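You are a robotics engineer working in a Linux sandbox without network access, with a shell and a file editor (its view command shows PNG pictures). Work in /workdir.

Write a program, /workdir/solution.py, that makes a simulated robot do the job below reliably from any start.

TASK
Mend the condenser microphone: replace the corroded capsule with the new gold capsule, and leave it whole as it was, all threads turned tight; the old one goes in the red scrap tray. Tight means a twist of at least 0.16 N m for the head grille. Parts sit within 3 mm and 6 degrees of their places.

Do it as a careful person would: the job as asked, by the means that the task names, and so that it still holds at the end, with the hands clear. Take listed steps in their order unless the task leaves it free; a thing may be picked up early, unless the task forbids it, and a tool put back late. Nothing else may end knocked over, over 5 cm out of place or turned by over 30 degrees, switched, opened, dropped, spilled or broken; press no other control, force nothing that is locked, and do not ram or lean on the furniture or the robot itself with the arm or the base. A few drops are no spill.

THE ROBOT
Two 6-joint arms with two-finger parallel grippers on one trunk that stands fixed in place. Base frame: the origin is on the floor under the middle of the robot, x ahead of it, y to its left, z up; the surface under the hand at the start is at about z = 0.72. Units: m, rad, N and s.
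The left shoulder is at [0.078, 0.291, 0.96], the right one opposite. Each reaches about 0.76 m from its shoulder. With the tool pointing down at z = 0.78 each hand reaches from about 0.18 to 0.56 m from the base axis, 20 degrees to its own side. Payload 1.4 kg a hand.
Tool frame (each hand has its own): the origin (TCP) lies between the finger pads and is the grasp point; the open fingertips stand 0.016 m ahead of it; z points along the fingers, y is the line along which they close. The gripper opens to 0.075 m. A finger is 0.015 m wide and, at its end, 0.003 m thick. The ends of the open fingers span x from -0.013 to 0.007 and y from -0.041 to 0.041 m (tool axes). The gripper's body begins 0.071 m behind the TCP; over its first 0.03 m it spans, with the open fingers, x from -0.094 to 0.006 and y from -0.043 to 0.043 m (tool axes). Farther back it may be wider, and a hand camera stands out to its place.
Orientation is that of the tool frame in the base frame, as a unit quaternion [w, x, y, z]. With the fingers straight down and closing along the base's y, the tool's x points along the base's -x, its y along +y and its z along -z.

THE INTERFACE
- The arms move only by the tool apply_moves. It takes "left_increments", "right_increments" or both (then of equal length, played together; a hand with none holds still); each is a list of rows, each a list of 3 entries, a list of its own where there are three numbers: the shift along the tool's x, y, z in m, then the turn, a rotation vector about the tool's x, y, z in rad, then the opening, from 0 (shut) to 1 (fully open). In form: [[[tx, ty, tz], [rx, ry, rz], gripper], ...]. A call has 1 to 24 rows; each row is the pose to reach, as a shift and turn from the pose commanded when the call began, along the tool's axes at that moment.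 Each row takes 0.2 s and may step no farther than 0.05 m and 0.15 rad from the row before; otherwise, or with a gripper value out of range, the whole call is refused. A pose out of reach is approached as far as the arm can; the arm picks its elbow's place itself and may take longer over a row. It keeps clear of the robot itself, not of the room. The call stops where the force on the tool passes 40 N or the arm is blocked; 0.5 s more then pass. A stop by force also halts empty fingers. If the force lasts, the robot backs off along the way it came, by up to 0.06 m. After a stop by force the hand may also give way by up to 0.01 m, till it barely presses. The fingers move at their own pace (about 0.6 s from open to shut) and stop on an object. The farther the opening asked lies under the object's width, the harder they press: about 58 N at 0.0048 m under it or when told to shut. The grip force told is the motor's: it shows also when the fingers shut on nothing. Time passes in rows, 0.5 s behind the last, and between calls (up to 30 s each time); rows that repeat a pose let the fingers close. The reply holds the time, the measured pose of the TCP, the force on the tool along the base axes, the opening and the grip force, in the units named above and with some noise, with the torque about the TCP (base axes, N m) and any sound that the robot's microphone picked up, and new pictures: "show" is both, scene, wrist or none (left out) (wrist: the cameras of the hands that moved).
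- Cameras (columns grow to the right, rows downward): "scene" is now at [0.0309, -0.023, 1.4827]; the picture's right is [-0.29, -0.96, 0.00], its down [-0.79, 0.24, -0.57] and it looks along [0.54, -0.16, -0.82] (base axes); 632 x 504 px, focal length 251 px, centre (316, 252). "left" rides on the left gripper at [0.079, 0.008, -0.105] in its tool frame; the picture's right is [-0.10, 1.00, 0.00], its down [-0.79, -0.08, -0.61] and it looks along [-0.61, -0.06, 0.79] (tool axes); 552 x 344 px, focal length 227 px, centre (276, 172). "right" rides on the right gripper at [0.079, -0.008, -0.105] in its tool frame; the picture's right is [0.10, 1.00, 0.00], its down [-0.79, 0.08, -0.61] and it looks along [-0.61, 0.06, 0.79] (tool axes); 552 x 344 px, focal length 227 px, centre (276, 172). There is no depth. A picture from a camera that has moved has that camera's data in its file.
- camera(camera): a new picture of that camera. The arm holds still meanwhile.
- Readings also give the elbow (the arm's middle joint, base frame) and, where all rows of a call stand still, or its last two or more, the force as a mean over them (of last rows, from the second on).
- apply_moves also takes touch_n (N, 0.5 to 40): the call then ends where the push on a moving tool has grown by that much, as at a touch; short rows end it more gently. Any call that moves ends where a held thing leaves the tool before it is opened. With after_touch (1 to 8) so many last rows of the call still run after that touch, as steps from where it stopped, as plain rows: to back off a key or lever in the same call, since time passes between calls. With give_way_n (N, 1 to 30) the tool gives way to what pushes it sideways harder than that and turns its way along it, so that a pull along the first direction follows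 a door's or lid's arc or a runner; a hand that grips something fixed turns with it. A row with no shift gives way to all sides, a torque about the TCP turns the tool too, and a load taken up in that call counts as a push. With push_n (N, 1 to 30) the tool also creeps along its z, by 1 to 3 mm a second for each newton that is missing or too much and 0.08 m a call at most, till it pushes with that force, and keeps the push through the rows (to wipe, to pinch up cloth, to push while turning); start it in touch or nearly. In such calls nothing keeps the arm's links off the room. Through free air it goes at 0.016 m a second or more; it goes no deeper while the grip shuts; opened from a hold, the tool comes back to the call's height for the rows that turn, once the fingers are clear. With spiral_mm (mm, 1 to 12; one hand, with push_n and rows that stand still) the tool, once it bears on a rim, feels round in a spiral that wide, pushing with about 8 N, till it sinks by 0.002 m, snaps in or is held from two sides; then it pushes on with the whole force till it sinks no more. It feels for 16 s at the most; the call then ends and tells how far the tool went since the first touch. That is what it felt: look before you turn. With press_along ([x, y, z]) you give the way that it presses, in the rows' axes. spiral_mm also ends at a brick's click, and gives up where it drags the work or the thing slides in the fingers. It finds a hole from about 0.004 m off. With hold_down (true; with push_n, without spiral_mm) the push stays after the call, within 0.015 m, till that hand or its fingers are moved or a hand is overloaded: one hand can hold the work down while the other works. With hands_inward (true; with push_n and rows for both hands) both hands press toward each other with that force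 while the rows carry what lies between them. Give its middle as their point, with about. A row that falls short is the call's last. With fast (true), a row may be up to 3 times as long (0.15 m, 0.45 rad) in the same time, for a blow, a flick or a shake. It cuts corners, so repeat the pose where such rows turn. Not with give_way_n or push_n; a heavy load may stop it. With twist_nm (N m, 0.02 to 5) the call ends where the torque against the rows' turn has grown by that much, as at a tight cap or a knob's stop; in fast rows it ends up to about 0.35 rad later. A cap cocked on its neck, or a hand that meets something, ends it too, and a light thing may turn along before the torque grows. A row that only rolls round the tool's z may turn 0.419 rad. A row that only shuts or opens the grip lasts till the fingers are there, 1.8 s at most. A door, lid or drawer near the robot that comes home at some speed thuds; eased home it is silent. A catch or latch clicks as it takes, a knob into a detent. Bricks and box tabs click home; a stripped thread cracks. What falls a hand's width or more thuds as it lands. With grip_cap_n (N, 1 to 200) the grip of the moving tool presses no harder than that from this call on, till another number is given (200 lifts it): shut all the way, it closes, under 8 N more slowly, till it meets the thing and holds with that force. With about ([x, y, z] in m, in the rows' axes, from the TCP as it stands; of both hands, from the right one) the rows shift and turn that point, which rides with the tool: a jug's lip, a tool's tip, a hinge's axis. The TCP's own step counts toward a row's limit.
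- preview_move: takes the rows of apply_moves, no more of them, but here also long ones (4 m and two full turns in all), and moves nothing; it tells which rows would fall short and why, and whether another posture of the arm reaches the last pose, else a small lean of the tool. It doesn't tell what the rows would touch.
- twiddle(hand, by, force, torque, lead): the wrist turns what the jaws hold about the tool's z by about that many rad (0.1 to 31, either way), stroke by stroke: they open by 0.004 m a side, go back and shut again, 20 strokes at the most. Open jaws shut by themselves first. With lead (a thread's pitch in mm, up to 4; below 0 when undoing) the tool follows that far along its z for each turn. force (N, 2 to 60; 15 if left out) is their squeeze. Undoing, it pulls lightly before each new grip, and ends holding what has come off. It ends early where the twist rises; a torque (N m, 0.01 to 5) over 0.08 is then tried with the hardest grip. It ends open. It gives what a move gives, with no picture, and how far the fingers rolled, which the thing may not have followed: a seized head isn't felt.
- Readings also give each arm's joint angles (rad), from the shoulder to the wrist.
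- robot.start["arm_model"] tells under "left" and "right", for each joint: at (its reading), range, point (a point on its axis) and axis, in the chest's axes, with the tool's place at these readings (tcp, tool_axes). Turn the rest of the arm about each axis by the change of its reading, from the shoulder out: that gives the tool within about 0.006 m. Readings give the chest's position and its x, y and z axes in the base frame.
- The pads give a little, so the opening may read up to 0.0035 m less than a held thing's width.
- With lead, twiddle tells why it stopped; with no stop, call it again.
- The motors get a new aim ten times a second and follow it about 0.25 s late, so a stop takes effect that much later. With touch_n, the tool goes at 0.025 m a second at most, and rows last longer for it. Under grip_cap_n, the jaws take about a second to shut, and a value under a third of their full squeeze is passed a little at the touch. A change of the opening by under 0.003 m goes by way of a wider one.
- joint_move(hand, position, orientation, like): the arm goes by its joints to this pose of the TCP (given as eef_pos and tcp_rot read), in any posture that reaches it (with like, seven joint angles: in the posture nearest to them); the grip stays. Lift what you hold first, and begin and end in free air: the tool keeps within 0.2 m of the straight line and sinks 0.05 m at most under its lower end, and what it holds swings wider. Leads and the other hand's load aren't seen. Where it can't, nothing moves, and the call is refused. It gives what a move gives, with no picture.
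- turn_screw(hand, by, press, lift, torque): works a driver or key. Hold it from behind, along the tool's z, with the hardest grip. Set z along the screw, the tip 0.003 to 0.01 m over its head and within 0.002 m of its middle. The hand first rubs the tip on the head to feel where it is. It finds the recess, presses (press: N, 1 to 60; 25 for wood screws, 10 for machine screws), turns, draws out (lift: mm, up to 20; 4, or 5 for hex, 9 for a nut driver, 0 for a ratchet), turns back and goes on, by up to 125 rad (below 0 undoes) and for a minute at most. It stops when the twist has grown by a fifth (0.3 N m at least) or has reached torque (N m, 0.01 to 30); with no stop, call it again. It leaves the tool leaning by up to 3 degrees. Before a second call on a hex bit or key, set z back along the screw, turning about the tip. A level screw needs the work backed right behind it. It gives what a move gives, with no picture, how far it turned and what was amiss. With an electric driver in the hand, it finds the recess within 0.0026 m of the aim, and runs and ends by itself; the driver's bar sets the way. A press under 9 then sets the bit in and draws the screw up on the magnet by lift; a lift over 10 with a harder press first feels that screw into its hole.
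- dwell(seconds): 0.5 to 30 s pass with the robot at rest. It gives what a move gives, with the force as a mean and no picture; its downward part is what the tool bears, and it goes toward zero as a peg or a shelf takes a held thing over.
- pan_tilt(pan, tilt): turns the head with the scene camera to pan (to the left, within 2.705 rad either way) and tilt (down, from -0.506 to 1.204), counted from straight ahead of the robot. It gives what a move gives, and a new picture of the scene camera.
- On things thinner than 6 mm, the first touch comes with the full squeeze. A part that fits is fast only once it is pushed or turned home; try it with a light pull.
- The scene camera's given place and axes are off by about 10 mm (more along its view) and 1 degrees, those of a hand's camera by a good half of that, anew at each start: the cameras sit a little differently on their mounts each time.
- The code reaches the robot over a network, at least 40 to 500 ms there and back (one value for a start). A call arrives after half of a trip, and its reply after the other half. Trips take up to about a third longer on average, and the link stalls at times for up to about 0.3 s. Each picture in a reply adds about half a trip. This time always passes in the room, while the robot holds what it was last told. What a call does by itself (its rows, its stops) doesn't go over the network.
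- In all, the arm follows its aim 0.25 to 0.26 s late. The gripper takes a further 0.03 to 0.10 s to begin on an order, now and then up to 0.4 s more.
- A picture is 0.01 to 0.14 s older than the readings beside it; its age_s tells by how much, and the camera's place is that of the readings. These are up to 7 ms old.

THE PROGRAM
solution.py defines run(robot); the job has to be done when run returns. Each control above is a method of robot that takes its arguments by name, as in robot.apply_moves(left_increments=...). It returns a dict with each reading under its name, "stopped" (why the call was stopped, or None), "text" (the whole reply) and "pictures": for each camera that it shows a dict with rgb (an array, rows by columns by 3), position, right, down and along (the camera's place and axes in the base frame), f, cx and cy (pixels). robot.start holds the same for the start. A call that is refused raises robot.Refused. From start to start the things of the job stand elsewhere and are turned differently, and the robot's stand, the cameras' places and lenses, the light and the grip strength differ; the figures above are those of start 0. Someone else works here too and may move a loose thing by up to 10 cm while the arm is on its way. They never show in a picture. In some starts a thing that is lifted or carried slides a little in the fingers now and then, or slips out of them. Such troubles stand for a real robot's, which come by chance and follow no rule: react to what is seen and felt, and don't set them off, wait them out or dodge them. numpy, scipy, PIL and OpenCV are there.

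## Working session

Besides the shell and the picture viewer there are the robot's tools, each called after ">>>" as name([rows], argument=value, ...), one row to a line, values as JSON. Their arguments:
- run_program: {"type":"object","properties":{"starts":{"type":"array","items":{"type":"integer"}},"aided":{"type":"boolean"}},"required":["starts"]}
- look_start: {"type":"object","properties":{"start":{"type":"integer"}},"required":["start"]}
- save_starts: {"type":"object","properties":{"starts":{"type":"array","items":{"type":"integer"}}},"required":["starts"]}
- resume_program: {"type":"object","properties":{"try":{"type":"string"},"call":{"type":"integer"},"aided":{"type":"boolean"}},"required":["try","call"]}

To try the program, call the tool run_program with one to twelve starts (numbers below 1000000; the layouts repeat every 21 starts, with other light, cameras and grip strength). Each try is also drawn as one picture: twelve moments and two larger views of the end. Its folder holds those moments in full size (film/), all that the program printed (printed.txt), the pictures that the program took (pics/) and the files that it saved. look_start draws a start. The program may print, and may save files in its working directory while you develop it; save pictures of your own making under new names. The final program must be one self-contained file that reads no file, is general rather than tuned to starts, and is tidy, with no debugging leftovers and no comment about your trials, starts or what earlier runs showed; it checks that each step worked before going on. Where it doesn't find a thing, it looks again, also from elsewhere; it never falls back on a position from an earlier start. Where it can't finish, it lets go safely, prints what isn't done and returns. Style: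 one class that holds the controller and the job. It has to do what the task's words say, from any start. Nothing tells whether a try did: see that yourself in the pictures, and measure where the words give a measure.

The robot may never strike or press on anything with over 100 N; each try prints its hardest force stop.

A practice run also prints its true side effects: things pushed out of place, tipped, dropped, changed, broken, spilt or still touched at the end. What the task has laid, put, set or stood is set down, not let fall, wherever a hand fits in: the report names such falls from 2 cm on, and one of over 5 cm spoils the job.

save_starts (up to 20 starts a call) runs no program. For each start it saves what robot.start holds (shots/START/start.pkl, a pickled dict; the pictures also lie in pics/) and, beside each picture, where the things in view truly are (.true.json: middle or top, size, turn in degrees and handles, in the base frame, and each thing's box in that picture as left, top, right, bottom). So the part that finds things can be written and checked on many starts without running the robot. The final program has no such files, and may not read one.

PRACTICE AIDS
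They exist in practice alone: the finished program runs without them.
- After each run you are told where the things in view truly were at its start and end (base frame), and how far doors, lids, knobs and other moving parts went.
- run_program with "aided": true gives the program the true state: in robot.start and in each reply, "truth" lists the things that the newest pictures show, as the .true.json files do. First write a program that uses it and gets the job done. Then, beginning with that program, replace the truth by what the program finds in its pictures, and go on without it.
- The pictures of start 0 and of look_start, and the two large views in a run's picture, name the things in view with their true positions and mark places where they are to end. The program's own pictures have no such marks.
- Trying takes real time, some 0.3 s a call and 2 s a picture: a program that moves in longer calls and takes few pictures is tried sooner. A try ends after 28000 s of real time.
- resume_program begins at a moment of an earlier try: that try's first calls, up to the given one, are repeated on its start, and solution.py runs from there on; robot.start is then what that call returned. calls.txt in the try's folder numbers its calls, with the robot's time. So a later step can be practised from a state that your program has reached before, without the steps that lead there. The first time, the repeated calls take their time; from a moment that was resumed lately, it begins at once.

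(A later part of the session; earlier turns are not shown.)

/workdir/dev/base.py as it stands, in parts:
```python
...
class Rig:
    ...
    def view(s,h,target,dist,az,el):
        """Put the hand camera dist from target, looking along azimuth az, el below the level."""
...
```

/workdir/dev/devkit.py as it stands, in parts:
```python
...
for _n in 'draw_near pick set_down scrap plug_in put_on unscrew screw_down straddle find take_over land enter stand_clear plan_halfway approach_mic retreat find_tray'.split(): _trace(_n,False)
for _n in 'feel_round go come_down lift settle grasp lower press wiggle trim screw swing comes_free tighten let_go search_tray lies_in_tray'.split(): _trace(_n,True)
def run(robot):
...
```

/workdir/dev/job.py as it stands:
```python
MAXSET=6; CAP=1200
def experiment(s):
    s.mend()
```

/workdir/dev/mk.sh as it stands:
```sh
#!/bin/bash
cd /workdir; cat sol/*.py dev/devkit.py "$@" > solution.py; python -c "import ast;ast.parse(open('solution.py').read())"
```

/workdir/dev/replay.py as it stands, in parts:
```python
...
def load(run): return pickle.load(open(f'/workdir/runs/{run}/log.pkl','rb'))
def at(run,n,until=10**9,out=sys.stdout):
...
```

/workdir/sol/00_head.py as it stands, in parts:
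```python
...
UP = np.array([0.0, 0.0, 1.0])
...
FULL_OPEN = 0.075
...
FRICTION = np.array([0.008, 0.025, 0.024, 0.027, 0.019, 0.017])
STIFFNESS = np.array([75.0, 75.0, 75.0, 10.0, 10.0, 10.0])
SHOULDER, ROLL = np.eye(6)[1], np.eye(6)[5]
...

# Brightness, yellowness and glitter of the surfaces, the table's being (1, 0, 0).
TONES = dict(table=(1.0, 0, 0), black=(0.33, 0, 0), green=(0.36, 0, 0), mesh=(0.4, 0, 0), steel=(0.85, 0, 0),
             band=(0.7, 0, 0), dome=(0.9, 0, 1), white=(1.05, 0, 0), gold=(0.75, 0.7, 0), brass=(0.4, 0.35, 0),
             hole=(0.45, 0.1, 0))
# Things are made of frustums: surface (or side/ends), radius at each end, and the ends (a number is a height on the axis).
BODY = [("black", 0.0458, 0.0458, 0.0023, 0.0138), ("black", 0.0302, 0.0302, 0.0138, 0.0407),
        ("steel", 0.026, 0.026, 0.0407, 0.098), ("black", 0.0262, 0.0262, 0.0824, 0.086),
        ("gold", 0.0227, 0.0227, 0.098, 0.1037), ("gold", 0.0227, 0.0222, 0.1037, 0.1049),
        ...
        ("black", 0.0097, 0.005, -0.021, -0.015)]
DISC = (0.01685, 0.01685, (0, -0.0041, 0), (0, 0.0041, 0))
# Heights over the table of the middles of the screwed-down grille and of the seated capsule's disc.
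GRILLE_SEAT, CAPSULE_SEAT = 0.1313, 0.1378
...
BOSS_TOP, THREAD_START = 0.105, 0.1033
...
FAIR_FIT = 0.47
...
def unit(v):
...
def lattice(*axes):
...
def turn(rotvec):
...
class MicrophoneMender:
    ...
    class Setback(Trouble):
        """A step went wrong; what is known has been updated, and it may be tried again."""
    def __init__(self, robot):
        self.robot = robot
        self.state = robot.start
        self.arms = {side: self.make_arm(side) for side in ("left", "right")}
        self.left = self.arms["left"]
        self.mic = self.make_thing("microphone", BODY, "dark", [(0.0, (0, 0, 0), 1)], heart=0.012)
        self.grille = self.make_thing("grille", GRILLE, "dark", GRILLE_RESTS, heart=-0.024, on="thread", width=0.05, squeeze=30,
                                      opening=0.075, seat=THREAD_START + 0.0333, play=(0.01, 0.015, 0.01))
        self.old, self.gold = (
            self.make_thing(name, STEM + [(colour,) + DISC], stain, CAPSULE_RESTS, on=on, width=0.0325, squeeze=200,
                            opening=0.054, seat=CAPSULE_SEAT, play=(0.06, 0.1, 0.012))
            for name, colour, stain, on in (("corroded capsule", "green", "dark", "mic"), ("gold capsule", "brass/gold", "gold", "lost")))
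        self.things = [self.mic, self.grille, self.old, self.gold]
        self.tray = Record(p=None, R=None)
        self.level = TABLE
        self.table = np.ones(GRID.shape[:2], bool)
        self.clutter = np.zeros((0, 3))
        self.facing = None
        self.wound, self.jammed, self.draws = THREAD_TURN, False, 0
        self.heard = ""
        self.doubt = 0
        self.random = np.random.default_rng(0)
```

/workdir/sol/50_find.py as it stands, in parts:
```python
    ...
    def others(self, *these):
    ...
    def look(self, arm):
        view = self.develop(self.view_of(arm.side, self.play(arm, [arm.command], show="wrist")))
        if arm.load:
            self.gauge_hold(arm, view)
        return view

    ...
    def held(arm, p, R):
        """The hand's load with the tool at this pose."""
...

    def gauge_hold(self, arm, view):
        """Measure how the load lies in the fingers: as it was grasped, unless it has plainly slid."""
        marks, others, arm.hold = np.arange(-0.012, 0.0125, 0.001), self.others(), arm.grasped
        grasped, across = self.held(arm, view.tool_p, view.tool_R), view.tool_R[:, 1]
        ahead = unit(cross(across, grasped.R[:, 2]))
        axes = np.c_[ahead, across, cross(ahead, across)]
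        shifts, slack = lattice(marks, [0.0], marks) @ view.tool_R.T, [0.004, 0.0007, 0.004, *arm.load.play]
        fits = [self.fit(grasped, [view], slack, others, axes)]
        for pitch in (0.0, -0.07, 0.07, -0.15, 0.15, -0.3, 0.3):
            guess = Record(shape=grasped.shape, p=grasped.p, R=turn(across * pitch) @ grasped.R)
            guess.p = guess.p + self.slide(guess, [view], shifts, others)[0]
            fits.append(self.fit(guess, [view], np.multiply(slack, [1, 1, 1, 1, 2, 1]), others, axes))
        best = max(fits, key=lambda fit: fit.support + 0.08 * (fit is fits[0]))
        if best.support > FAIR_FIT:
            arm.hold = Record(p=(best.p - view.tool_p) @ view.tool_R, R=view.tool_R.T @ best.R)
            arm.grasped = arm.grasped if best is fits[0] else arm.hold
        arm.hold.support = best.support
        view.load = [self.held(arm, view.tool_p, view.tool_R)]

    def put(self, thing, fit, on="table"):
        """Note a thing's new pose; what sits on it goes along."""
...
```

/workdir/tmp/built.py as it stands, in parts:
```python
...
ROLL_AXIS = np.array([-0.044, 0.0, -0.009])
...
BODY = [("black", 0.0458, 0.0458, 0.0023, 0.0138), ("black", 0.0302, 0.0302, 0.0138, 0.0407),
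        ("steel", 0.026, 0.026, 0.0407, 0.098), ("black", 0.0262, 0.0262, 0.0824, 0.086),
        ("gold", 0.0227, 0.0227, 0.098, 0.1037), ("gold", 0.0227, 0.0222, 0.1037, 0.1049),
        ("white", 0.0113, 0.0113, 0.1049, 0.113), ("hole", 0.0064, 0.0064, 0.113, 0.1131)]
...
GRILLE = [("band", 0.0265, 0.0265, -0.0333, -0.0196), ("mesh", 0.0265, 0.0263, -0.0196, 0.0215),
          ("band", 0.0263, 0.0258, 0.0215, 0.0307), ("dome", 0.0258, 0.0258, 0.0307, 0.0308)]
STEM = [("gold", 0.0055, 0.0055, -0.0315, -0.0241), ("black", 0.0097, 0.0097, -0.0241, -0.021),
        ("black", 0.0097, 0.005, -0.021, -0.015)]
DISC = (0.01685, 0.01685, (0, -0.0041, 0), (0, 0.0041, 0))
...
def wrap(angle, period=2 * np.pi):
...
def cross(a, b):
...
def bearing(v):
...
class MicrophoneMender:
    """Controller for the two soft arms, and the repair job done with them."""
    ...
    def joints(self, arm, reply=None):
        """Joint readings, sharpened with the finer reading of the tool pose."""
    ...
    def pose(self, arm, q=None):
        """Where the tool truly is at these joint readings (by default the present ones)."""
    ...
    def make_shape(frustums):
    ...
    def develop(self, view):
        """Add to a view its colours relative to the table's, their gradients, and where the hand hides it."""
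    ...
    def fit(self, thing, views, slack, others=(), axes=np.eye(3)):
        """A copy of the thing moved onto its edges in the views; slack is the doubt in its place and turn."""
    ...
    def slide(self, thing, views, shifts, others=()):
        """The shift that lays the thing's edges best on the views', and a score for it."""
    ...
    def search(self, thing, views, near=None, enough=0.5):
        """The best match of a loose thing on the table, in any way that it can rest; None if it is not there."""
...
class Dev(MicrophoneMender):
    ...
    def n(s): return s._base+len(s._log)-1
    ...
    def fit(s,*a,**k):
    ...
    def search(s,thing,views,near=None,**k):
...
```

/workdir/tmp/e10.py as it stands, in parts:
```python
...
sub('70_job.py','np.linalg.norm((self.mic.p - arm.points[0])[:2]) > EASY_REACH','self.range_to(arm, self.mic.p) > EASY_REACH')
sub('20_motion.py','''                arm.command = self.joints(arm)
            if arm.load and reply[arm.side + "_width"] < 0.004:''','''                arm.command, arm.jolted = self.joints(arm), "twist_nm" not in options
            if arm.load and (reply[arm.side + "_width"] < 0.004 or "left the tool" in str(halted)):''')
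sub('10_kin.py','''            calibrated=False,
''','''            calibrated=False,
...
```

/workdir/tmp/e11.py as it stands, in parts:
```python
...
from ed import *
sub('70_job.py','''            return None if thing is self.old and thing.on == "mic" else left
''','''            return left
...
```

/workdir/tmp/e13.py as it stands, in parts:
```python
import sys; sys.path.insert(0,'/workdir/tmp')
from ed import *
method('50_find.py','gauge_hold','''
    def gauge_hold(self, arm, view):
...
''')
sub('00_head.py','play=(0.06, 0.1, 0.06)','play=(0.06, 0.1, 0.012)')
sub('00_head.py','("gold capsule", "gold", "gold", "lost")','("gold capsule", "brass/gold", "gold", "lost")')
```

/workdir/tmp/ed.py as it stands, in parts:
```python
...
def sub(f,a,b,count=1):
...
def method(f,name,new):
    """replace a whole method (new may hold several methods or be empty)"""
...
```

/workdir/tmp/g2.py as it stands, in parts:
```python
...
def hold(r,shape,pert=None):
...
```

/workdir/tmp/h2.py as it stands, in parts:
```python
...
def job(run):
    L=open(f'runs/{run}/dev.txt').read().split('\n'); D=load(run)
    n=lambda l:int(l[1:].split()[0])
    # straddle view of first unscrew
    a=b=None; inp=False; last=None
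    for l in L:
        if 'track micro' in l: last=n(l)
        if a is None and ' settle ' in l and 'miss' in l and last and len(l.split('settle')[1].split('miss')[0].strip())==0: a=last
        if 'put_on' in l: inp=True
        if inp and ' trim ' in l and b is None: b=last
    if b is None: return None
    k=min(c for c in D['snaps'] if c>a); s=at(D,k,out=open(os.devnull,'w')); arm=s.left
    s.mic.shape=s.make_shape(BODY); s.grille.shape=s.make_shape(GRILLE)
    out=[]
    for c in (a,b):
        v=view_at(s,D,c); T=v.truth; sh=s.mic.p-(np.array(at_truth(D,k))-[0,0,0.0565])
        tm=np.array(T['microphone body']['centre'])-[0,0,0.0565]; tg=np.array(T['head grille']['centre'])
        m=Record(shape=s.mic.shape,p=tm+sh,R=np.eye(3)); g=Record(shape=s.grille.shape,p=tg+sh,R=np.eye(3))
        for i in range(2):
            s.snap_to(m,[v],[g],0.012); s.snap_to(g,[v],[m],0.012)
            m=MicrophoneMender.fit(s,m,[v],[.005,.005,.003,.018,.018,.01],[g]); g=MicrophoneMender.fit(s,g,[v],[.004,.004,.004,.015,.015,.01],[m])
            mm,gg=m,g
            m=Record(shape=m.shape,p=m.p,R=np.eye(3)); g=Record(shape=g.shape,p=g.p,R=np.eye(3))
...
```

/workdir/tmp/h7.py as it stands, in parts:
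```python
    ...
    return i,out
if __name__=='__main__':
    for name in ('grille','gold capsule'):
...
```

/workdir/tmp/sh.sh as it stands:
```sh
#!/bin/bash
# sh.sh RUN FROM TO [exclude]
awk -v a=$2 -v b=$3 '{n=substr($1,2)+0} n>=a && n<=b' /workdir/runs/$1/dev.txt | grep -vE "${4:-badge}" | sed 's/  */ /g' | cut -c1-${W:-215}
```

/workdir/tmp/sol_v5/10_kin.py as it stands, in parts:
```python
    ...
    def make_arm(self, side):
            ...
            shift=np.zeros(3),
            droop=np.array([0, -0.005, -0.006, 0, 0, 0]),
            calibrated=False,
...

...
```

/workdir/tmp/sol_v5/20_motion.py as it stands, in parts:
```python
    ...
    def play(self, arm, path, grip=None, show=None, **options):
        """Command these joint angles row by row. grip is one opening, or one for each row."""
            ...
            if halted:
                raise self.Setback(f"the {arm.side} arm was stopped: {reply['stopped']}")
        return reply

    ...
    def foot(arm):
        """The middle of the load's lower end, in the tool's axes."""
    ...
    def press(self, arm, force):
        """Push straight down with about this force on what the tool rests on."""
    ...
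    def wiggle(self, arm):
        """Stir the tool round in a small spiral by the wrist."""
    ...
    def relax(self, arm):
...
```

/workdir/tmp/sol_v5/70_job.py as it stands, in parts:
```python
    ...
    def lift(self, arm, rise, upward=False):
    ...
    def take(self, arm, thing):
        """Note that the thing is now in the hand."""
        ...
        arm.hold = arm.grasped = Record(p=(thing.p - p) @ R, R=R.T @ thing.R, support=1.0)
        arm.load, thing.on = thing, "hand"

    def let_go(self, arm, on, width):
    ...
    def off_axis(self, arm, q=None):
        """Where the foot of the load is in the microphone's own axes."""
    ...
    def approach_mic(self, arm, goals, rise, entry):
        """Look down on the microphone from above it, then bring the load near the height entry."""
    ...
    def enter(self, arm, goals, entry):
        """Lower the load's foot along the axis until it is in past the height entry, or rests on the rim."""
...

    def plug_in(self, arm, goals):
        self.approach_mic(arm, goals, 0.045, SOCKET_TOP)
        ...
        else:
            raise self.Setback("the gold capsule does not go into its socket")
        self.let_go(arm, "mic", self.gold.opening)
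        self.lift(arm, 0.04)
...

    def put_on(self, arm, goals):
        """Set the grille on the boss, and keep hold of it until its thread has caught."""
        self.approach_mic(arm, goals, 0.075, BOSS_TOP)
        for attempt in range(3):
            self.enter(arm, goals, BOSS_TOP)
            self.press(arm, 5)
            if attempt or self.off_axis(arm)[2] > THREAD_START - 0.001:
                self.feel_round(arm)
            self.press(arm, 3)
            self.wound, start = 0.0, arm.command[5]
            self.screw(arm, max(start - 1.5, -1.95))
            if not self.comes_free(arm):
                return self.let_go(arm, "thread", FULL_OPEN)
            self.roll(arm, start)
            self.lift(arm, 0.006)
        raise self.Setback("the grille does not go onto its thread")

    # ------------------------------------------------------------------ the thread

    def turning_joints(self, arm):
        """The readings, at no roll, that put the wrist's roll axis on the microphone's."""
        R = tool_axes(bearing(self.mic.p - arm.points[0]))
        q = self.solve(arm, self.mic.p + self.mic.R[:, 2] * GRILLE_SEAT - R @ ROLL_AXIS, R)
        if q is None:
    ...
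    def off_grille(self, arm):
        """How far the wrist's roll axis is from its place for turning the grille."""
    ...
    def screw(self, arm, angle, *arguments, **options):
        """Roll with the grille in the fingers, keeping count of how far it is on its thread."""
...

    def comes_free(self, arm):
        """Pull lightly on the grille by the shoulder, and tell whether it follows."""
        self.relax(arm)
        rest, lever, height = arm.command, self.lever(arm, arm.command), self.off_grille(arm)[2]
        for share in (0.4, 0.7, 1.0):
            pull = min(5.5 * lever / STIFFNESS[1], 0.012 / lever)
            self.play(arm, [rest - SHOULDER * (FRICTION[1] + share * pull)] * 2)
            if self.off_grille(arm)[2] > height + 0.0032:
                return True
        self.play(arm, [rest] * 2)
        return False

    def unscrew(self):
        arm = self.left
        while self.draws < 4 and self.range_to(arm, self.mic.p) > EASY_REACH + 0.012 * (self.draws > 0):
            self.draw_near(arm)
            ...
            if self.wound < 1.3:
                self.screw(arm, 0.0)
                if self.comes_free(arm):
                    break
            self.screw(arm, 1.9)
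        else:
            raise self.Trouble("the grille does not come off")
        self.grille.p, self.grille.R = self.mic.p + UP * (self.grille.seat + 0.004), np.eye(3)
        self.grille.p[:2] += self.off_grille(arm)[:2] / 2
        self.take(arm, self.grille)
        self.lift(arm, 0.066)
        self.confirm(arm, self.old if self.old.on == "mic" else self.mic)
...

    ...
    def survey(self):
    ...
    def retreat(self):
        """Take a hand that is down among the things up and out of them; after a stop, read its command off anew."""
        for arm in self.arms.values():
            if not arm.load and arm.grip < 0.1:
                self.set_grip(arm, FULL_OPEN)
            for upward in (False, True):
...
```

```bash
cd /workdir && cat > tmp/h8.py <<'E'
import re,glob,numpy as np
np.set_printoptions(precision=1,suppress=True,linewidth=200)
A=[]
for f in sorted(glob.glob('runs/02[89]*/dev.txt')+glob.glob('runs/030*/dev.txt')):
    L=open(f).read().split('\n'); inp=False; m0=None; m1=None; done=False; after=False
    for l in L:
        d=re.search(r' d\[([^\]]*)\]',l)
        if 'put_on' in l: inp=True
        if 'hold grille' in l and d: h=np.array(d[1].split(),float)
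        if 'track micro' in l and d: m=np.array(d[1].split(),float); T=np.array(re.search(r'T\[([^\]]*)\]',l)[1].split(','),float)
        if re.search(r'settle +miss',l):
            if m0 is None: m0=m
            elif done and m1 is None: m1=m
        if inp and ' trim ' in l and not done:
            z=np.array(re.search(r' p \[([^\]]*)\]',l)[1].split(),float); roll=re.search(r'roll (\S+)',l)[1]
            u=(T-z)*[1,1,0]; u/=np.linalg.norm(u); F=np.c_[u,np.cross([0,0,1],u),[0,0,1]]; done=True; hh,mm=h,m
    if done and m1 is not None:
        row=[(hh-mm)@F,(hh-m0)@F,(hh-m1)@F,(mm-m1)@F]; A.append(row); print(f[5:-8],roll,*row)
A=np.array(A); print(A.mean(0),A.std(0))
E
python tmp/h8.py | sed 's/  */ /g'
```

```text
028_start32 -0.125 [0.4 0.9 0.1] [1.1 2.8 0.9] [0.6 1. 0.4] [0.2 0.1 0.3]
028_start35 -0.162 [ 1.9 0.4 -1.7] [ 2.4 1.4 -1.6] [ 2.2 1.6 -1.5] [0.3 1.2 0.2]
028_start40 -0.141 [ 2. 1.3 -0.2] [1.8 1. 0.8] [2.4 1.2 0.2] [ 0.4 -0.1 0.4]
028_start41 0.607 [ 1.6 -0.1 -0.8] [ 1.3 0.8 -0.2] [ 1.6 0.9 -0.9] [ 0. 1. -0.1]
028_start48 0.054 [ 0.8 0.7 -0.2] [ 0.8 -0.4 0. ] [ 0.5 0.8 -0.4] [-0.4 0. -0.2]
029_start49 -0.461 [-0.8 -0.3 0.3] [-1.9 0.8 0.5] [0. 0.1 0.3] [0.8 0.4 0. ]
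029_start51 -0.398 [-0.3 0.6 -0.1] [0.3 0.5 0.2] [0.8 0.5 0.1] [ 1.1 -0.1 0.2]
029_start54 0.364 [1. 0.4 0.1] [ 1.3 0.3 -0.2] [ 1.6 0.5 -0.2] [ 0.6 0.1 -0.3]
029_start58 -0.396 [0.1 0.3 0. ] [-0.3 1.7 0.5] [0.1 0.2 0.2] [-0. -0.1 0.2]
029_start59 0.04 [ 3.3 0.2 -2.6] [ 2.5 0.6 -0.8] [ 3. -1.8 -2.4] [-0.3 -2. 0.2]
029_start60 -0.337 [1.7 0.7 0.4] [1.1 0.7 1.1] [1.7 0.1 0.7] [ 0. -0.6 0.3]
029_start64 -0.73 [ 0.4 1.3 -0.5] [-1.9 2.4 1.9] [ 0.5 1.5 -0.1] [0.1 0.1 0.4]
029_start65 0.459 [ 1.7 0.6 -0.9] [-0.5 -0.5 1.1] [ 1.2 -0.3 -0.6] [-0.5 -1. 0.3]
029_start67 -0.663 [ 1.2 1.4 -0.7] [ 0.6 0.4 -0.3] [ 2. 0.6 -0.4] [ 0.8 -0.8 0.3]
029_start68 -0.445 [ 0.4 0.2 -1.3] [ 0.7 -0.5 -0.6] [ 0.9 0.4 -1.2] [0.5 0.2 0.1]
030_start71 0.524 [1.5 0.3 0.2] [2. 0.7 1.1] [ 1.2 -0.5 0.6] [-0.3 -0.8 0.4]
030_start74 -0.126 [ 2.1 0.6 -1.9] [2.2 1.8 0.1] [ 1.8 2.1 -0.2] [-0.3 1.5 1.7]
030_start76 -0.021 [ 2. -0.5 0.1] [1.6 1. 1.1] [ 2.7 -0.5 -0.2] [ 0.7 -0. -0.3]
030_start77 -0.165 [ 1.2 0.6 -1.4] [ 1.7 1.7 -0.9] [ 1.7 1.2 -1.1] [0.5 0.6 0.3]
030_start78 0.834 [-3.1 0.5 4.5] [-2.9 0.9 4.7] [-3.3 0.2 4.7] [-0.1 -0.3 0.2]
030_start82 -0.152 [ 3.4 1.3 -2.1] [ 3.8 2.4 -1. ] [ 3.4 1.6 -1.9] [-0.1 0.3 0.2]
030_start83 0.4 [ 2.2 0.6 -0.6] [1.7 1.6 0.9] [ 2. -0.3 -0.4] [-0.2 -0.9 0.2]
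030_start84 -0.061 [ 4.4 2.1 -4.9] [ 2.2 1.4 -0.8] [ 3.5 2.7 -2.9] [-0.9 0.6 2. ]
030_start87 0.852 [ 1. -0.2 0.7] [ 1.3 -0.4 1.7] [1.7 0.2 1.3] [0.7 0.4 0.6]
030_start89 -0.438 [ 0.3 0.9 -0.4] [ 1.7 -1.5 0.6] [ 0.4 -0.8 -0.5] [ 0.1 -1.7 -0.1]
030_start99 0.817 [-1.2 -0.2 2.5] [-1.8 0.2 2.9] [-0.8 -0.1 3.1] [0.4 0.1 0.6]
[[ 1.1 0.6 -0.4]
 [ 0.9 0.8 0.5]
 [ 1.3 0.5 -0.1]
 [ 0.2 -0.1 0.3]] [[1.5 0.6 1.6]
 [1.6 1. 1.3]
 [1.4 1. 1.5]
 [0.5 0.8 0.5]]
```

```bash
cd /workdir && tmp/sh.sh 029_start49 178 192; tmp/sh.sh 030_start74 126 150; cat > tmp/h9.py <<'E'
import sys,re; sys.path.insert(0,'/workdir/dev')
from replay import *
np.set_printoptions(precision=1,suppress=True,linewidth=200)
for f in sorted(glob.glob('runs/029*/dev.txt')+glob.glob('runs/030*/dev.txt')):
    run=f[5:-8]; L=open(f).read().split('\n'); D=None; n=lambda l:int(l[1:].split()[0]); prev=None; ph=''; o=[]
    for l in L:
        if not l.startswith('['): continue
        if 'unscrew' in l: ph='U'
        if 'put_on' in l: ph='P'
        if 'comes_free' in l:
            if D is None: D=load(run); s=at(D,max(D['snaps']),out=open(os.devnull,'w'))
            P=[]
            for c in range(prev+1,n(l)+1):
                p,R=s.pose(s.left,s.joints(s.left,D['log'][c][2])); P.append((p+R@ROLL_AXIS)*1000)
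            P=np.array(P); o.append(f"{ph}{l.split()[3][0]}{(P[1:,2]-P[0,2])}")
        if ' screw ' in l: prev=n(l)
    print(run,*o)
E
python tmp/h9.py | sed 's/  */ /g'
```

```text
[178 t=520] hold grille sup 0.78 [-43.3 -0.2 -10.1] up [ 0.014 -0.004 -1. ] T[0.43, 0.167, 0.938] y-2.0 t2 d[13.2 -2.8 -0.5] yaw-22 tilt1.6
[178 t=520] track microphone True sup 0.90 moved [-2. -0. -0.9] T[0.431, 0.168, 0.777] y-83.0 t0 d[12.9 -2.8 -0.2] yaw-0 tilt0.4
[179 t=523] come_down 0.057 p [0.4113 0.196 0.8586] z [-0.018 0.005 -1. ] dq [ -1 -15 -23 29 -2 -3] roll -0.454 F [-0.8, 0.9, -1.5] w 0.0494
[179 t=523] enter left 0.105
[180 t=528] settle 0.002 2 miss [1.8 0.2 2. ] p [0.4146 0.195 0.8566] z [ 0.004 -0.006 -1. ] dq [ 0 -21 -17 25 1 4] roll -0.46 F [-1.4, 1.0, -1.2] w 0.0494
[181 t=529] hold grille sup 0.75 [-43.5 -0.2 -9.7] up [ 0.009 -0.005 -1. ] T[0.432, 0.167, 0.867] y-2.0 t1 d[13.3 -2.9 -0.4] yaw-23 tilt1.0
[181 t=529] track microphone True sup 0.88 moved [ 1.3 -0.8 -0.4] T[0.431, 0.168, 0.777] y-83.0 t0 d[13.9 -3.5 -0.7] yaw-0 tilt0.3
[186 t=556] trim 0.105 foot [ 6.4 -1.8 114.4] miss [ 3.5 -0.77] p [0.4199 0.1942 0.8566] z [ 0.025 -0.012 -1. ] dq [ 2 -20 -14 22 1 4] roll -0.461 F [-1.2, 1.0, -1.4] w 0.0494
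[187 t=558] lower 0.0154 foot [ 3.7 -0.9 105.1] p [0.4177 0.1949 0.8483] z [ 0.002 -0.005 -1. ] dq [ 2 24 -13 21 2 4] roll -0.461 F [-2.8, 1.5, 2.9] w 0.0494
[188 t=560] press 5 foot [ 3.8 -1.3 105. ] p [0.4177 0.1945 0.8482] z [ 0.002 -0.006 -1. ] dq [ 0 26 1 -4 -9 3] roll -0.461 F [-4.2, 0.8, 5.6] w 0.0494
[189 t=577] > apply_moves the left tool went since the first touch: [-0.0036, 0.0005, -0.0032]
[190 t=578] > apply_moves stopped in row 2 (left hand): the force on the tool changed by as much as was asked; the commanded pose now lies on the row's line, as far along as the tool got
[190 t=578] feel_round foot [ 0.3 -0. 102.1] p [0.4138 0.1954 0.8452] z [ 0.001 -0.007 -1. ] dq [0 0 0 0 0 0] roll -0.45 F [-1.7, -1.0, 2.0] w 0.0494
[191 t=580] press 3 foot [ 0.2 -0.4 102.1] p [0.4138 0.1951 0.8453] z [-0. -0.009 -1. ] dq [ 0 17 -4 5 -3 3] roll -0.45 F [-3.4, 0.6, 2.4] w 0.0494
[192 t=583] screw -1.9465 p [0.4704 0.1998 0.8447] z [-0.008 -0.008 -1. ] dq [ 1 15 -3 -2 -2 -45] roll -1.901 F [-1.3, 0.6, -0.3] w 0.0494
[126 t=383] settle 0.002 2 miss [ 1.5 -0.8 1.8] p [0.4789 0.1633 0.8561] z [ 0.017 -0.019 -1. ] dq [ 0 -9 -15 2 3 0] roll -0.126 F [1.4, -0.7, -1.1] w 0.0497
[127 t=384] hold grille sup 0.75 [-43. -0.2 -8.3] up [-0.008 0.001 -1. ] T[0.517, 0.151, 0.87] y46.0 t2 d[ 1.4 -4.1 -4.5] yaw0 tilt1.1
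[127 t=384] track microphone True sup 0.81 moved [ 0.4 -0.6 -0.2] T[0.519, 0.149, 0.777] y-57.0 t0 d[-0.8 -4. -2.6] yaw-0 tilt0.6
[128 t=390] trim 0.105 foot [ 1.7 -1.1 114.5] miss [-0.82 -0.18] p [0.4803 0.1616 0.8561] z [ 0.023 -0.025 -0.999] dq [ -1 -9 -14 -1 1 1] roll -0.126 F [-0.8, 0.1, -1.1] w 0.0497
[129 t=392] lower 0.0155 foot [ -1.9 0.6 100.8] p [0.4773 0.1629 0.8437] z [-0.006 -0.016 -1. ] dq [ 0 25 -14 -1 1 0] roll -0.126 F [-4.4, 1.4, -0.3] w 0.0497
[130 t=395] press 5 foot [ -1.4 0.3 100.2] p [0.4778 0.1627 0.843 ] z [-0.004 -0.016 -1. ] dq [ 0 44 0 -16 -1 0] roll -0.126 F [-2.9, 0.8, 3.7] w 0.0497
[131 t=397] press 3 foot [ -1.2 -0.1 100.3] p [0.478 0.1623 0.8431] z [-0.003 -0.016 -1. ] dq [ -1 34 -4 -10 0 1] roll -0.126 F [-3.0, 1.8, 2.7] w 0.0497
[132 t=400] screw -1.6255 p [0.531 0.1866 0.8416] z [-0.003 -0.018 -1. ] dq [ -3 32 -4 -7 2 -42] roll -1.583 F [-0.2, 1.2, 1.8] w 0.0494
[136 t=405] comes_free True p [0.5331 0.1855 0.8492] z [ 0.012 -0.024 -1. ] dq [ -1 -42 -13 2 3 9] roll -1.592 F [3.5, 0.1, -2.8] w 0.0494
[138 t=410] lift 0.006 p [0.4819 0.1614 0.8571] z [ 0.014 -0.027 -1. ] dq [ 2 -12 -1 -4 3 -11] roll -0.154 F [3.5, -0.9, -0.9] w 0.0494
[138 t=410] enter left 0.105
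[139 t=416] settle 0.002 2 miss [-0.2 -0. 1.4] p [0.4814 0.1616 0.8552] z [ 0.019 -0.016 -1. ] dq [ 0 -15 -8 -1 2 -1] roll -0.123 F [4.0, -1.9, -0.4] w 0.0494
[140 t=417] hold grille sup 0.71 [-43.3 -0.7 -8.9] up [-0.016 0.01 -1. ] T[0.52, 0.149, 0.869] y48.0 t2 d[ 0.9 -4.4 -3.7] yaw0 tilt1.1
[140 t=417] track microphone True sup 0.77 moved [ 0.9 -0.8 -1.3] T[0.519, 0.149, 0.777] y-57.0 t0 d[ 0.3 -4.8 -3.9] yaw-0 tilt0.6
[142 t=428] trim 0.105 foot [ 2.3 -1.4 115.8] miss [-0.5 -0.39] p [0.4823 0.1609 0.8555] z [ 0.024 -0.019 -1. ] dq [ 0 -14 -7 1 2 -1] roll -0.122 F [2.2, -0.4, -1.7] w 0.0494
[143 t=430] lower 0.0168 foot [ -1.3 0.1 101.8] p [0.4793 0.1621 0.8428] z [-0.003 -0.004 -1. ] dq [-2 23 -7 1 -5 -1] roll -0.122 F [-1.9, -0.2, -0.8] w 0.0494
[144 t=433] press 5 foot [ -1.4 -0.5 101. ] p [0.4791 0.1615 0.842 ] z [-0.003 -0.003 -1. ] dq [ -1 40 3 -20 -2 0] roll -0.123 F [-4.8, 1.5, 3.0] w 0.0494
[145 t=450] > apply_moves the left tool went since the first touch: [-0.0015, 0.0, 0.0023]
[146 t=451] > apply_moves stopped in row 3 (left hand): the force on the tool changed by as much as was asked; the commanded pose now lies on the row's line, as far along as the tool got
[146 t=451] feel_round foot [ -4.3 -0.1 101.8] p [0.4776 0.1612 0.8453] z [-0.058 0.019 -0.998] dq [0 0 0 0 0 0] roll -0.116 F [-1.3, -1.1, 1.0] w 0.0494
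[147 t=454] press 3 foot [ -4.3 -0.1 101.3] p [0.4776 0.1612 0.8448] z [-0.059 0.019 -0.998] dq [ 0 29 -3 -15 0 -1] roll -0.116 F [-3.2, 2.4, 2.7] w 0.0494
[148 t=457] screw -1.6163 p [0.5329 0.1871 0.8419] z [-0.052 0.024 -0.998] dq [ 0 26 1 -11 -7 -24] roll -1.592 F [-8.5, 1.6, 1.2] w 0.0494
029_start49 UT[1.9 6.5] PF[ 0.2 0.2 0.2 -0. ]
029_start51 UT[0.4 4.9] PF[0.4 0.5 0.6 0.2]
029_start54 UT[0.1 1.7 8. ] PF[0.4 0.6 0.4 0.2]
029_start55 UT[0.8 2.9 6.9]
029_start57 UT[0.4 0.5 4.7]
029_start58 UT[1.1 1.9 7.5] PF[1.1 1.5 1.8 0.1]
029_start59 UT[1.3 9.7] PF[0.6 0.8 1. 0.2]
029_start60 UT[1.4 1.7 4.1] PF[1.5 1.6 1.9 0.2]
029_start64 UT[1.2 2. 5.6] PF[ 1. 1.3 1.5 -0.1]
029_start65 UF[0.9 1.1 1.4 0.3] UT[1. 2.7 6.9] PF[ 0.8 1. 1.2 -0. ]
029_start67 UT[0.6 3.9] PF[0.7 0.8 0.9 0. ]
029_start68 UF[1.3 1.8 2.9 1.3] UT[1.1 3.4] PF[1.2 1.5 1.8 0.3]
030_start69 UT[1.1 5.1]
030_start71 UT[0.7 5.2] PF[0.6 0.8 0.9 0.1]
030_start74 UT[0.9 1.2 5.1] PT[0.7 1.3 6.6] PF[0.9 1.1 1.2 0.1]
030_start76 UT[0.8 1.2 4.9] PF[ 0.7 0.9 1. -0. ]
030_start77 UT[0.9 1.3 4.3] PF[0.8 1. 1.1 0. ]
030_start78 UF[0.5 0.8 1.1 0.7] UF[0.6 0.9 1.6 1.1] UF[0.4 0.9 1.2 0.8] UF[0.5 0.8 1. 0.6] UT[0.5 0.6 4.9] PF[0.5 0.8 0.7 0.1]
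030_start82 UT[ 1.2 1.9 10.4] PF[1. 1.5 1.3 0.1]
030_start83 UT[1.1 3.4] PF[1. 1.2 1.5 0.1]
030_start84 UT[0.3 0.5 4.5] PT[0.4 3.3] PT[0.4 4.1] PF[ 0.3 0.3 0.3 -0. ] UT[0.4 0.4 5. ] PF[0.4 0.4 0.4 0. ]
030_start87 UF[0.9 1.5 2.4 1.3] UF[0.8 1.1 1.5 0.8] UF[0.8 1.4 1.7 0.7] UT[0.9 1.6 4.6] PF[1.2 1.4 1.5 0.2]
030_start89 UT[1.4 3.4] PF[ 1. 1.2 1.7 -0.4]
030_start99 UT[0.5 0.7 4.6] PT[2.7 5.1] PF[0.2 0.5 0.7 0.2]
```

```bash
cd /workdir && cat > tmp/e14.py <<'E'
import sys; sys.path.insert(0,'/workdir/tmp')
from ed import *
sub('00_head.py','DISC = (0.01685, 0.01685,','DISC = (0.01665, 0.01665,')
sub('00_head.py','''# Brightness, yellowness and glitter of the surfaces, the table's being (1, 0, 0).''','''# Brightness, yellowness and glitter of the surfaces, the table's being (1, 0, 0); a mirror's edges are not used.''')
sub('00_head.py','hole=(0.45, 0.1, 0))','hole=(0.45, 0.1, 0), mirror=(np.nan, 0, 0))')
sub('00_head.py','("steel", 0.026, 0.026, 0.0407, 0.098)','("steel/mirror", 0.026, 0.026, 0.0407, 0.098)')
sub('00_head.py','play=(0.01, 0.015, 0.01))','play=(0.0005, 0.01, 0.015, 0.01))')
sub('00_head.py','play=(0.06, 0.1, 0.012))','play=(0.004, 0.06, 0.1, 0.012))')
sub('00_head.py','STIFFNESS = ','''# How far the command must lead the readings to bear the arm's own weight, until that has been measured.
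DROOP = np.array([0, -0.005, -0.006, 0, 0, 0])
STIFFNESS = ''')
sub('10_kin.py','droop=np.array([0, -0.005, -0.006, 0, 0, 0]),','droop=DROOP,')
sub('20_motion.py','''{reply['stopped']}")''','''{reply['stopped'] or 'a pose was out of reach'}")''')
method('20_motion.py','feel_round','')
method('50_find.py','gauge_hold','''
    def gauge_hold(self, arm, view):
        """Measure how the load lies in the fingers: as it was grasped, unless it has plainly slid."""
        marks, others, arm.hold = np.arange(-0.012, 0.0125, 0.001), self.others(), arm.grasped
        grasped, across = self.held(arm, view.tool_p, view.tool_R), view.tool_R[:, 1]
        ahead = unit(cross(across, grasped.R[:, 2]))
        axes, shifts = np.c_[ahead, across, cross(ahead, across)], lattice(marks, [0.0], marks) @ view.tool_R.T
        forward, roll, pitch, spin = arm.load.play
        fits = [self.fit(grasped, [view], [forward, 0.0007, 0.004, roll, pitch, spin], others, axes)]
        for angle in (0.0, -0.07, 0.07, -0.15, 0.15, -0.3, 0.3):
            guess = Record(shape=grasped.shape, p=grasped.p, R=turn(across * angle) @ grasped.R)
            guess.p = guess.p + self.slide(guess, [view], shifts, others)[0]
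            fits.append(self.fit(guess, [view], [0.004, 0.0007, 0.004, roll, 2 * pitch, spin], others, axes))
        best = max(fits, key=lambda fit: fit.support + 0.08 * (fit is fits[0]))
        if best.support > FAIR_FIT:
            arm.hold = Record(p=(best.p - view.tool_p) @ view.tool_R, R=view.tool_R.T @ best.R)
            arm.grasped = arm.grasped if best is fits[0] else arm.hold
        view.load = [self.held(arm, view.tool_p, view.tool_R)]
        arm.hold = Record(p=arm.hold.p + arm.felt, R=arm.hold.R, support=best.support)
''')
sub('70_job.py','''        arm.load, thing.on = thing, "hand"''','''        arm.load, arm.felt, thing.on = thing, np.zeros(3), "hand"''')
sub('70_job.py','''        else:
            raise self.Setback("the gold capsule does not go into its socket")''','''        else:
            self.distrust_hold(arm, "the gold capsule does not go into its socket")''')
sub('70_job.py','''    def plug_in(self''','''    def distrust_hold(self, arm, reason):
        """Have the load set down and taken anew."""
        arm.hold.support = 0.0
        raise self.Setback(reason)

    def plug_in(self''')
method('70_job.py','put_on','''
    def put_on(self, arm, goals):
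        """Set the grille on the boss, and keep hold of it until its thread has caught.

        Where it does not catch, the height at which it met the rim tells how far off it was along the camera's ray."""
        self.approach_mic(arm, goals, 0.075, BOSS_TOP)
        for attempt in range(3):
            self.enter(arm, goals, BOSS_TOP)
            self.press(arm, 5)
            height, ray = self.off_axis(arm)[2], self.foot(arm) - arm.camera_at
            if attempt or height > THREAD_START - 0.001:
                self.press(arm, 2)
                self.wiggle(arm)
                self.press(arm, 5)
            self.press(arm, 3)
            self.wound, start = 0.0, arm.command[5]
            self.screw(arm, max(start - 1.5, -1.95))
            if not self.comes_free(arm):
                return self.let_go(arm, "thread", FULL_OPEN)
            self.roll(arm, start)
            arm.felt = arm.felt + np.clip(0.7 * (height - BOSS_TOP), -0.003, 0.003) * ray / ray[2]
        self.distrust_hold(arm, "the grille does not go onto its thread")
''')
method('70_job.py','comes_free','''
    def comes_free(self, arm):
        """Pull lightly on the grille by the shoulder; if it yields, tell whether it also follows a short lift."""
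        self.relax(arm)
        rest, lever, height = arm.command, self.lever(arm, arm.command), self.off_grille(arm)[2]
        for share in (0.4, 0.7, 1.0):
            pull = min(5.5 * lever / STIFFNESS[1], 0.012 / lever)
            self.play(arm, [rest - SHOULDER * (FRICTION[1] + share * pull)] * 2)
            if self.off_grille(arm)[2] > height + 0.0028:
                self.lift(arm, 0.008, upward=True)
                if self.off_grille(arm)[2] > height + 0.007:
                    return True
        self.play(arm, [rest] * 2)
        return False
''')
sub('70_job.py','''        self.grille.p, self.grille.R = self.mic.p + UP * (self.grille.seat + 0.004), np.eye(3)
        self.grille.p[:2] += self.off_grille(arm)[:2] / 2
        self.take(arm, self.grille)
        self.lift(arm, 0.066)''','''        self.grille.p, self.grille.R = self.mic.p + UP * GRILLE_SEAT + self.off_grille(arm), np.eye(3)
        self.take(arm, self.grille)
        self.lift(arm, 0.058)''')
sub('70_job.py','''        for arm in self.arms.values():
            if not arm.load and arm.grip < 0.1:''','''        for arm in self.arms.values():
            arm.droop = DROOP
            if not arm.load and arm.grip < 0.1:''')
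E
python tmp/e14.py; grep -h -A3 "comes_free True" runs/030*/dev.txt | grep "hold grille" | cut -c1-90; grep -n "droop" sol/*.py
```

```text
sol/10_kin.py:18:            droop=DROOP,
sol/20_motion.py:70:            self.shake_in(arm, q + arm.droop)
sol/20_motion.py:72:            arm.droop = np.clip(arm.droop + 0.6 * miss, -0.05, 0.05)
sol/20_motion.py:81:        rows = path[1:] + arm.droop + lead
sol/20_motion.py:82:        return self.play(arm, np.vstack([rows] + [rows[-1]] * hold + [path[-1] + arm.droop]), **options)
sol/20_motion.py:120:        start, end = (arm.command + SHOULDER * (q[1] + arm.droop[1] + lead - arm.command[1])
sol/20_motion.py:128:        end = q + arm.droop + give + SHOULDER * FRICTION
sol/20_motion.py:140:        self.play(arm, [self.joints(arm) + arm.droop] * 2)
sol/60_plan.py:60:        self.travel(arm, np.array(best[1]) + arm.droop, 0.028 if loaded else 0.035, grip=grip)
sol/70_job.py:171:            self.shake_in(arm, np.where(wrist, target + (arm.command - q + arm.droop) / 2, arm.command), wrist)
sol/70_job.py:430:            arm.droop = DROOP
sol/70_job.py:439:                arm.command, arm.jolted = self.joints(arm) + arm.droop, False
```

```bash
cd /workdir && cat > tmp/e15.py <<'E'
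import sys; sys.path.insert(0,'/workdir/tmp')
from ed import *
sub('70_job.py','''                self.screw(arm, 0.0)
                if self.comes_free''','''                self.screw(arm, 0.0)
                start = self.off_grille(arm)
                if self.comes_free''')
sub('70_job.py','self.mic.p + UP * GRILLE_SEAT + self.off_grille(arm), np.eye(3)','self.mic.p + UP * self.grille.seat + self.off_grille(arm) - start, np.eye(3)')
E
python tmp/e15.py
cat > tmp/h10.py <<'E'
import sys; sys.path.insert(0,'/workdir/dev')
from replay import *
import copy
from multiprocessing import Pool
np.set_printoptions(precision=2,suppress=True,linewidth=200)
S=pickle.load(open('tmp/set1.pkl','rb'))
base=at('030_start69',96,out=open(os.devnull,'w'))
SH={'old':STEM+[('gold',.01685,.01685)+DISC[2:]],'new':STEM+[('brass/gold',)+DISC]}
def setup(r,shape):
    s=base; s.level=r['level']; s.facing=r['facing']; arm=s.arms[r['side']]; arm.white=r['white']
    s.mic.shape=s.make_shape(BODY); s.grille.shape=s.make_shape(GRILLE); s.old.shape=s.make_shape(STEM+[('green',)+DISC]); s.gold.shape=s.make_shape(shape)
    for t,(p,R,on) in zip(s.things,r['things']): t.p,t.R,t.on=p,R,on
    v=s.develop(copy.copy(r['view'])); v.load=[]; return s,arm,v
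def job(i):
    r=S[i]; out=[]
    for sh in SH.values():
        s,arm,v=setup(r,sh); s._fits=[]
        ok=(MicrophoneMender.track if r['kind']=='track' else MicrophoneMender.track_rider)(s,s.gold,v)
        T=r['T'].get('gold capsule'); y=wrap(np.degrees(bearing(s.gold.R[:,0]))-T['yaw'],180) if T and T['tilt']<10 else np.nan
        out.append((max(s._fits),y))
    return out
if __name__=='__main__':
    for kind in ('track','rider'):
        I=[i for i,r in enumerate(S) if r['kind']==kind and r['name']=='gold capsule']
        with Pool(2) as p: A=np.array(p.map(job,I))
        for k,n in enumerate(SH): print(kind,n,'sup',np.percentile(A[:,k,0],[0,5,10,25,50]),'yaw',np.nanmean(A[:,k,1]).round(1),np.nanpercentile(np.abs(A[:,k,1]),[50,80,95,100]))
E
python tmp/h10.py
cat > tmp/h11.py <<'E'
import sys; sys.path.insert(0,'/workdir/dev')
from replay import *
from multiprocessing import Pool
import io
def job(run):
    D=load(run); o=io.StringIO(); s=at(D,0,min(D['snaps']),o)
    try: s.survey()
    except Done: pass
    old=[l for l in open(f'runs/{run}/dev.txt') if 'search gold' in l][0]
    new=[l for l in o.getvalue().split('\n') if 'search gold' in l or 'search micro' in l]
    return run+' OLD '+old.split('capsule')[1].strip()[:26]+' NEW '+' | '.join(l.split('search')[1].replace('np.float64','').replace('array','')[:(150 if 'gold' in l else 24)] for l in new)
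if __name__=='__main__':
    R=[os.path.basename(r) for r in sorted(glob.glob('runs/029*')+glob.glob('runs/030*'))]
    with Pool(2) as p: print('\n'.join(p.map(job,R,1)))
E
python tmp/h11.py | sed 's/  */ /g'
```

```text
track old sup [0.5  0.74 0.81 0.84 0.88] yaw -0.1 [0.4  1.05 1.6  2.52]
track new sup [0.55 0.7  0.73 0.77 0.81] yaw -0.2 [0.54 1.04 1.84 1.92]
rider old sup [0.73 0.83 0.86 0.9  0.93] yaw 0.6 [0.95 1.53 2.72 3.11]
rider new sup [0.76 0.77 0.79 0.81 0.84] yaw 0.0 [0.56 0.88 1.46 2.27]
029_start49 OLD 13 (np.float64(0.85), arra NEW microphone 13 ((0.8), ( | gold capsule 13 ((0.79), ([0.538 , 0.1772, 0.7525]), 'T[0.524, 0.179, 0.744] y-30.0 t0 d[14. -1.8 1. ] yaw157 tilt0.1')
029_start51 OLD 13 (np.float64(0.67), arra NEW microphone 13 ((0.78), | gold capsule 13 ((0.59), ([0.4796, 0.0548, 0.752 ]), 'T[0.466, 0.052, 0.744] y-150.0 t0 d[13.6 2.9 0.5] yaw33 tilt0.3')
029_start54 OLD 13 (np.float64(0.78), arra NEW microphone 13 ((0.73), | gold capsule 13 ((0.73), ([0.4925, 0.3947, 0.7481]), 'T[0.481, 0.398, 0.744] y-38.0 t0 d[11.5 -3.3 -3.4] yaw144 tilt0.3')
029_start55 OLD 13 (np.float64(0.82), arra NEW microphone 13 ((0.67), | gold capsule 13 ((0.76), ([0.3952, 0.3666, 0.7477]), 'T[0.401, 0.371, 0.744] y33.0 t0 d[-5.8 -4.4 -3.8] yaw36 tilt0.2')
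029_start57 OLD 13 (np.float64(0.67), arra NEW microphone 13 ((0.68), | gold capsule 13 ((0.63), ([0.5809, 0.0931, 0.748 ]), 'T[0.567, 0.092, 0.744] y-96.0 t0 d[13.9 1.1 -3.5] yaw92 tilt0.1')
029_start58 OLD 13 (np.float64(0.81), arra NEW microphone 13 ((0.71), | gold capsule 13 ((0.8), ([0.5249, 0.4327, 0.7512]), 'T[0.542, 0.435, 0.744] y-80.0 t0 d[-17.1 -2.3 -0.3] yaw102 tilt0.1')
029_start59 OLD 13 (np.float64(0.77), arra NEW microphone 13 ((0.76), | gold capsule 13 ((0.7), ([0.5106, 0.3046, 0.7461]), 'T[0.502, 0.307, 0.744] y-51.0 t0 d[ 8.6 -2.4 -5.4] yaw130 tilt0.2')
029_start60 OLD 13 (np.float64(0.65), arra NEW microphone 13 ((0.74), | gold capsule 13 ((0.58), ([0.4994, 0.1269, 0.7475]), 'T[0.518, 0.128, 0.744] y-14.0 t0 d[-18.6 -1.1 -4. ] yaw-9 tilt0.0')
029_start64 OLD 13 (np.float64(0.75), arra NEW microphone 13 ((0.77), | gold capsule 13 ((0.67), ([0.5801, 0.3688, 0.7468]), 'T[0.591, 0.366, 0.744] y40.0 t0 d[-10.9 2.8 -4.7] yaw41 tilt0.1')
029_start65 OLD 13 (np.float64(0.77), arra NEW microphone 13 ((0.78), | gold capsule 13 ((0.69), ([0.4473, 0.234 , 0.7475]), 'T[0.451, 0.235, 0.744] y83.0 t0 d[-3.7 -1. -4. ] yaw84 tilt0.1')
029_start67 OLD 13 (np.float64(0.78), arra NEW microphone 13 ((0.91), | gold capsule 13 ((0.71), ([0.5821, 0.1422, 0.7473]), 'T[0.588, 0.145, 0.744] y66.0 t0 d[-5.9 -2.8 -4.2] yaw64 tilt0.0')
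029_start68 OLD 13 (np.float64(0.79), arra NEW microphone 13 ((0.72), | gold capsule 13 ((0.72), ([ 0.4558, -0.0668, 0.7547]), 'T[0.478, -0.055, 0.744] y-145.0 t0 d[-22.3 -11.8 3.2] yaw42 tilt0.1')
030_start69 OLD 13 (np.float64(0.75), arra NEW microphone 13 ((0.69), | gold capsule 13 ((0.7), ([0.6549, 0.2533, 0.7487]), 'T[0.655, 0.246, 0.744] y177.0 t0 d[-0.1 7.3 -2.8] yaw177 tilt0.1')
030_start71 OLD 13 (np.float64(0.71), arra NEW microphone 13 ((0.75), | gold capsule 13 ((0.67), ([ 0.4542, -0.0043, 0.7455]), 'T[0.445, -0.008, 0.744] y0.0 t0 d[ 9.2 3.7 -6. ] yaw6 tilt0.2')
030_start74 OLD 13 (np.float64(0.81), arra NEW microphone 13 ((0.73), | gold capsule 13 ((0.72), ([0.5453, 0.2644, 0.7472]), 'T[0.546, 0.269, 0.744] y46.0 t0 d[-0.7 -4.5 -4.3] yaw50 tilt0.3')
030_start76 OLD 13 (np.float64(0.89), arra NEW microphone 13 ((0.72), | gold capsule 13 ((0.78), ([0.396 , 0.3678, 0.7468]), 'T[0.401, 0.371, 0.744] y33.0 t0 d[-5. -3.2 -4.7] yaw32 tilt0.2')
030_start77 OLD 13 (np.float64(0.8), array NEW microphone 13 ((0.82), | gold capsule 13 ((0.82), ([0.4145, 0.1962, 0.7302]), 'T[0.43, 0.209, 0.728] y180.0 t97 d[-15.2 -5.4 3.3] yaw-2 tilt97.8')
030_start78 OLD 13 (np.float64(0.7), array NEW microphone 13 ((0.75), | gold capsule 13 ((0.68), ([0.5801, 0.0943, 0.7506]), 'T[0.567, 0.092, 0.744] y-96.0 t0 d[13.1 2.3 -0.9] yaw89 tilt0.1')
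030_start82 OLD 13 (np.float64(0.85), arra NEW microphone 13 ((0.66), | gold capsule 13 ((0.76), ([0.3476, 0.2979, 0.749 ]), 'T[0.358, 0.298, 0.744] y45.0 t0 d[-10.5 -0. -2.5] yaw47 tilt0.2')
030_start83 OLD 13 (np.float64(0.89), arra NEW microphone 13 ((0.76), | gold capsule 13 ((0.77), ([0.4518, 0.4327, 0.7526]), 'T[0.472, 0.432, 0.744] y83.0 t0 d[-20.2 0.7 1.1] yaw84 tilt0.2')
030_start84 OLD 13 (np.float64(0.76), arra NEW microphone 13 ((0.84), | gold capsule 13 ((0.71), ([0.4558, 0.0915, 0.7489]), 'T[0.444, 0.087, 0.744] y-42.0 t0 d[11.8 4.6 -2.6] yaw140 tilt0.1')
030_start87 OLD 13 (np.float64(0.84), arra NEW microphone 13 ((0.68), | gold capsule 13 ((0.75), ([0.5351, 0.4205, 0.7475]), 'T[0.536, 0.419, 0.744] y-11.0 t0 d[-0.9 1.5 -4. ] yaw-7 tilt0.1')
030_start89 OLD 13 (np.float64(0.78), arra NEW microphone 13 ((0.77), | gold capsule 13 ((0.72), ([ 0.4564, -0.0671, 0.7545]), 'T[0.478, -0.055, 0.744] y-145.0 t0 d[-21.7 -12.1 3. ] yaw48 tilt0.1')
030_start99 OLD 13 (np.float64(0.74), arra NEW microphone 13 ((0.72), | gold capsule 13 ((0.69), ([0.5791, 0.0938, 0.7486]), 'T[0.567, 0.092, 0.744] y-96.0 t0 d[12. 1.8 -2.9] yaw88 tilt0.1')
```

```bash
cd /workdir && sed -i "s/'feel_round go /'go /" dev/devkit.py && rm -rf tmp/sol_v6 && cp -r sol tmp/sol_v6 && dev/mk.sh dev/job.py
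```

```text
(no output)
```

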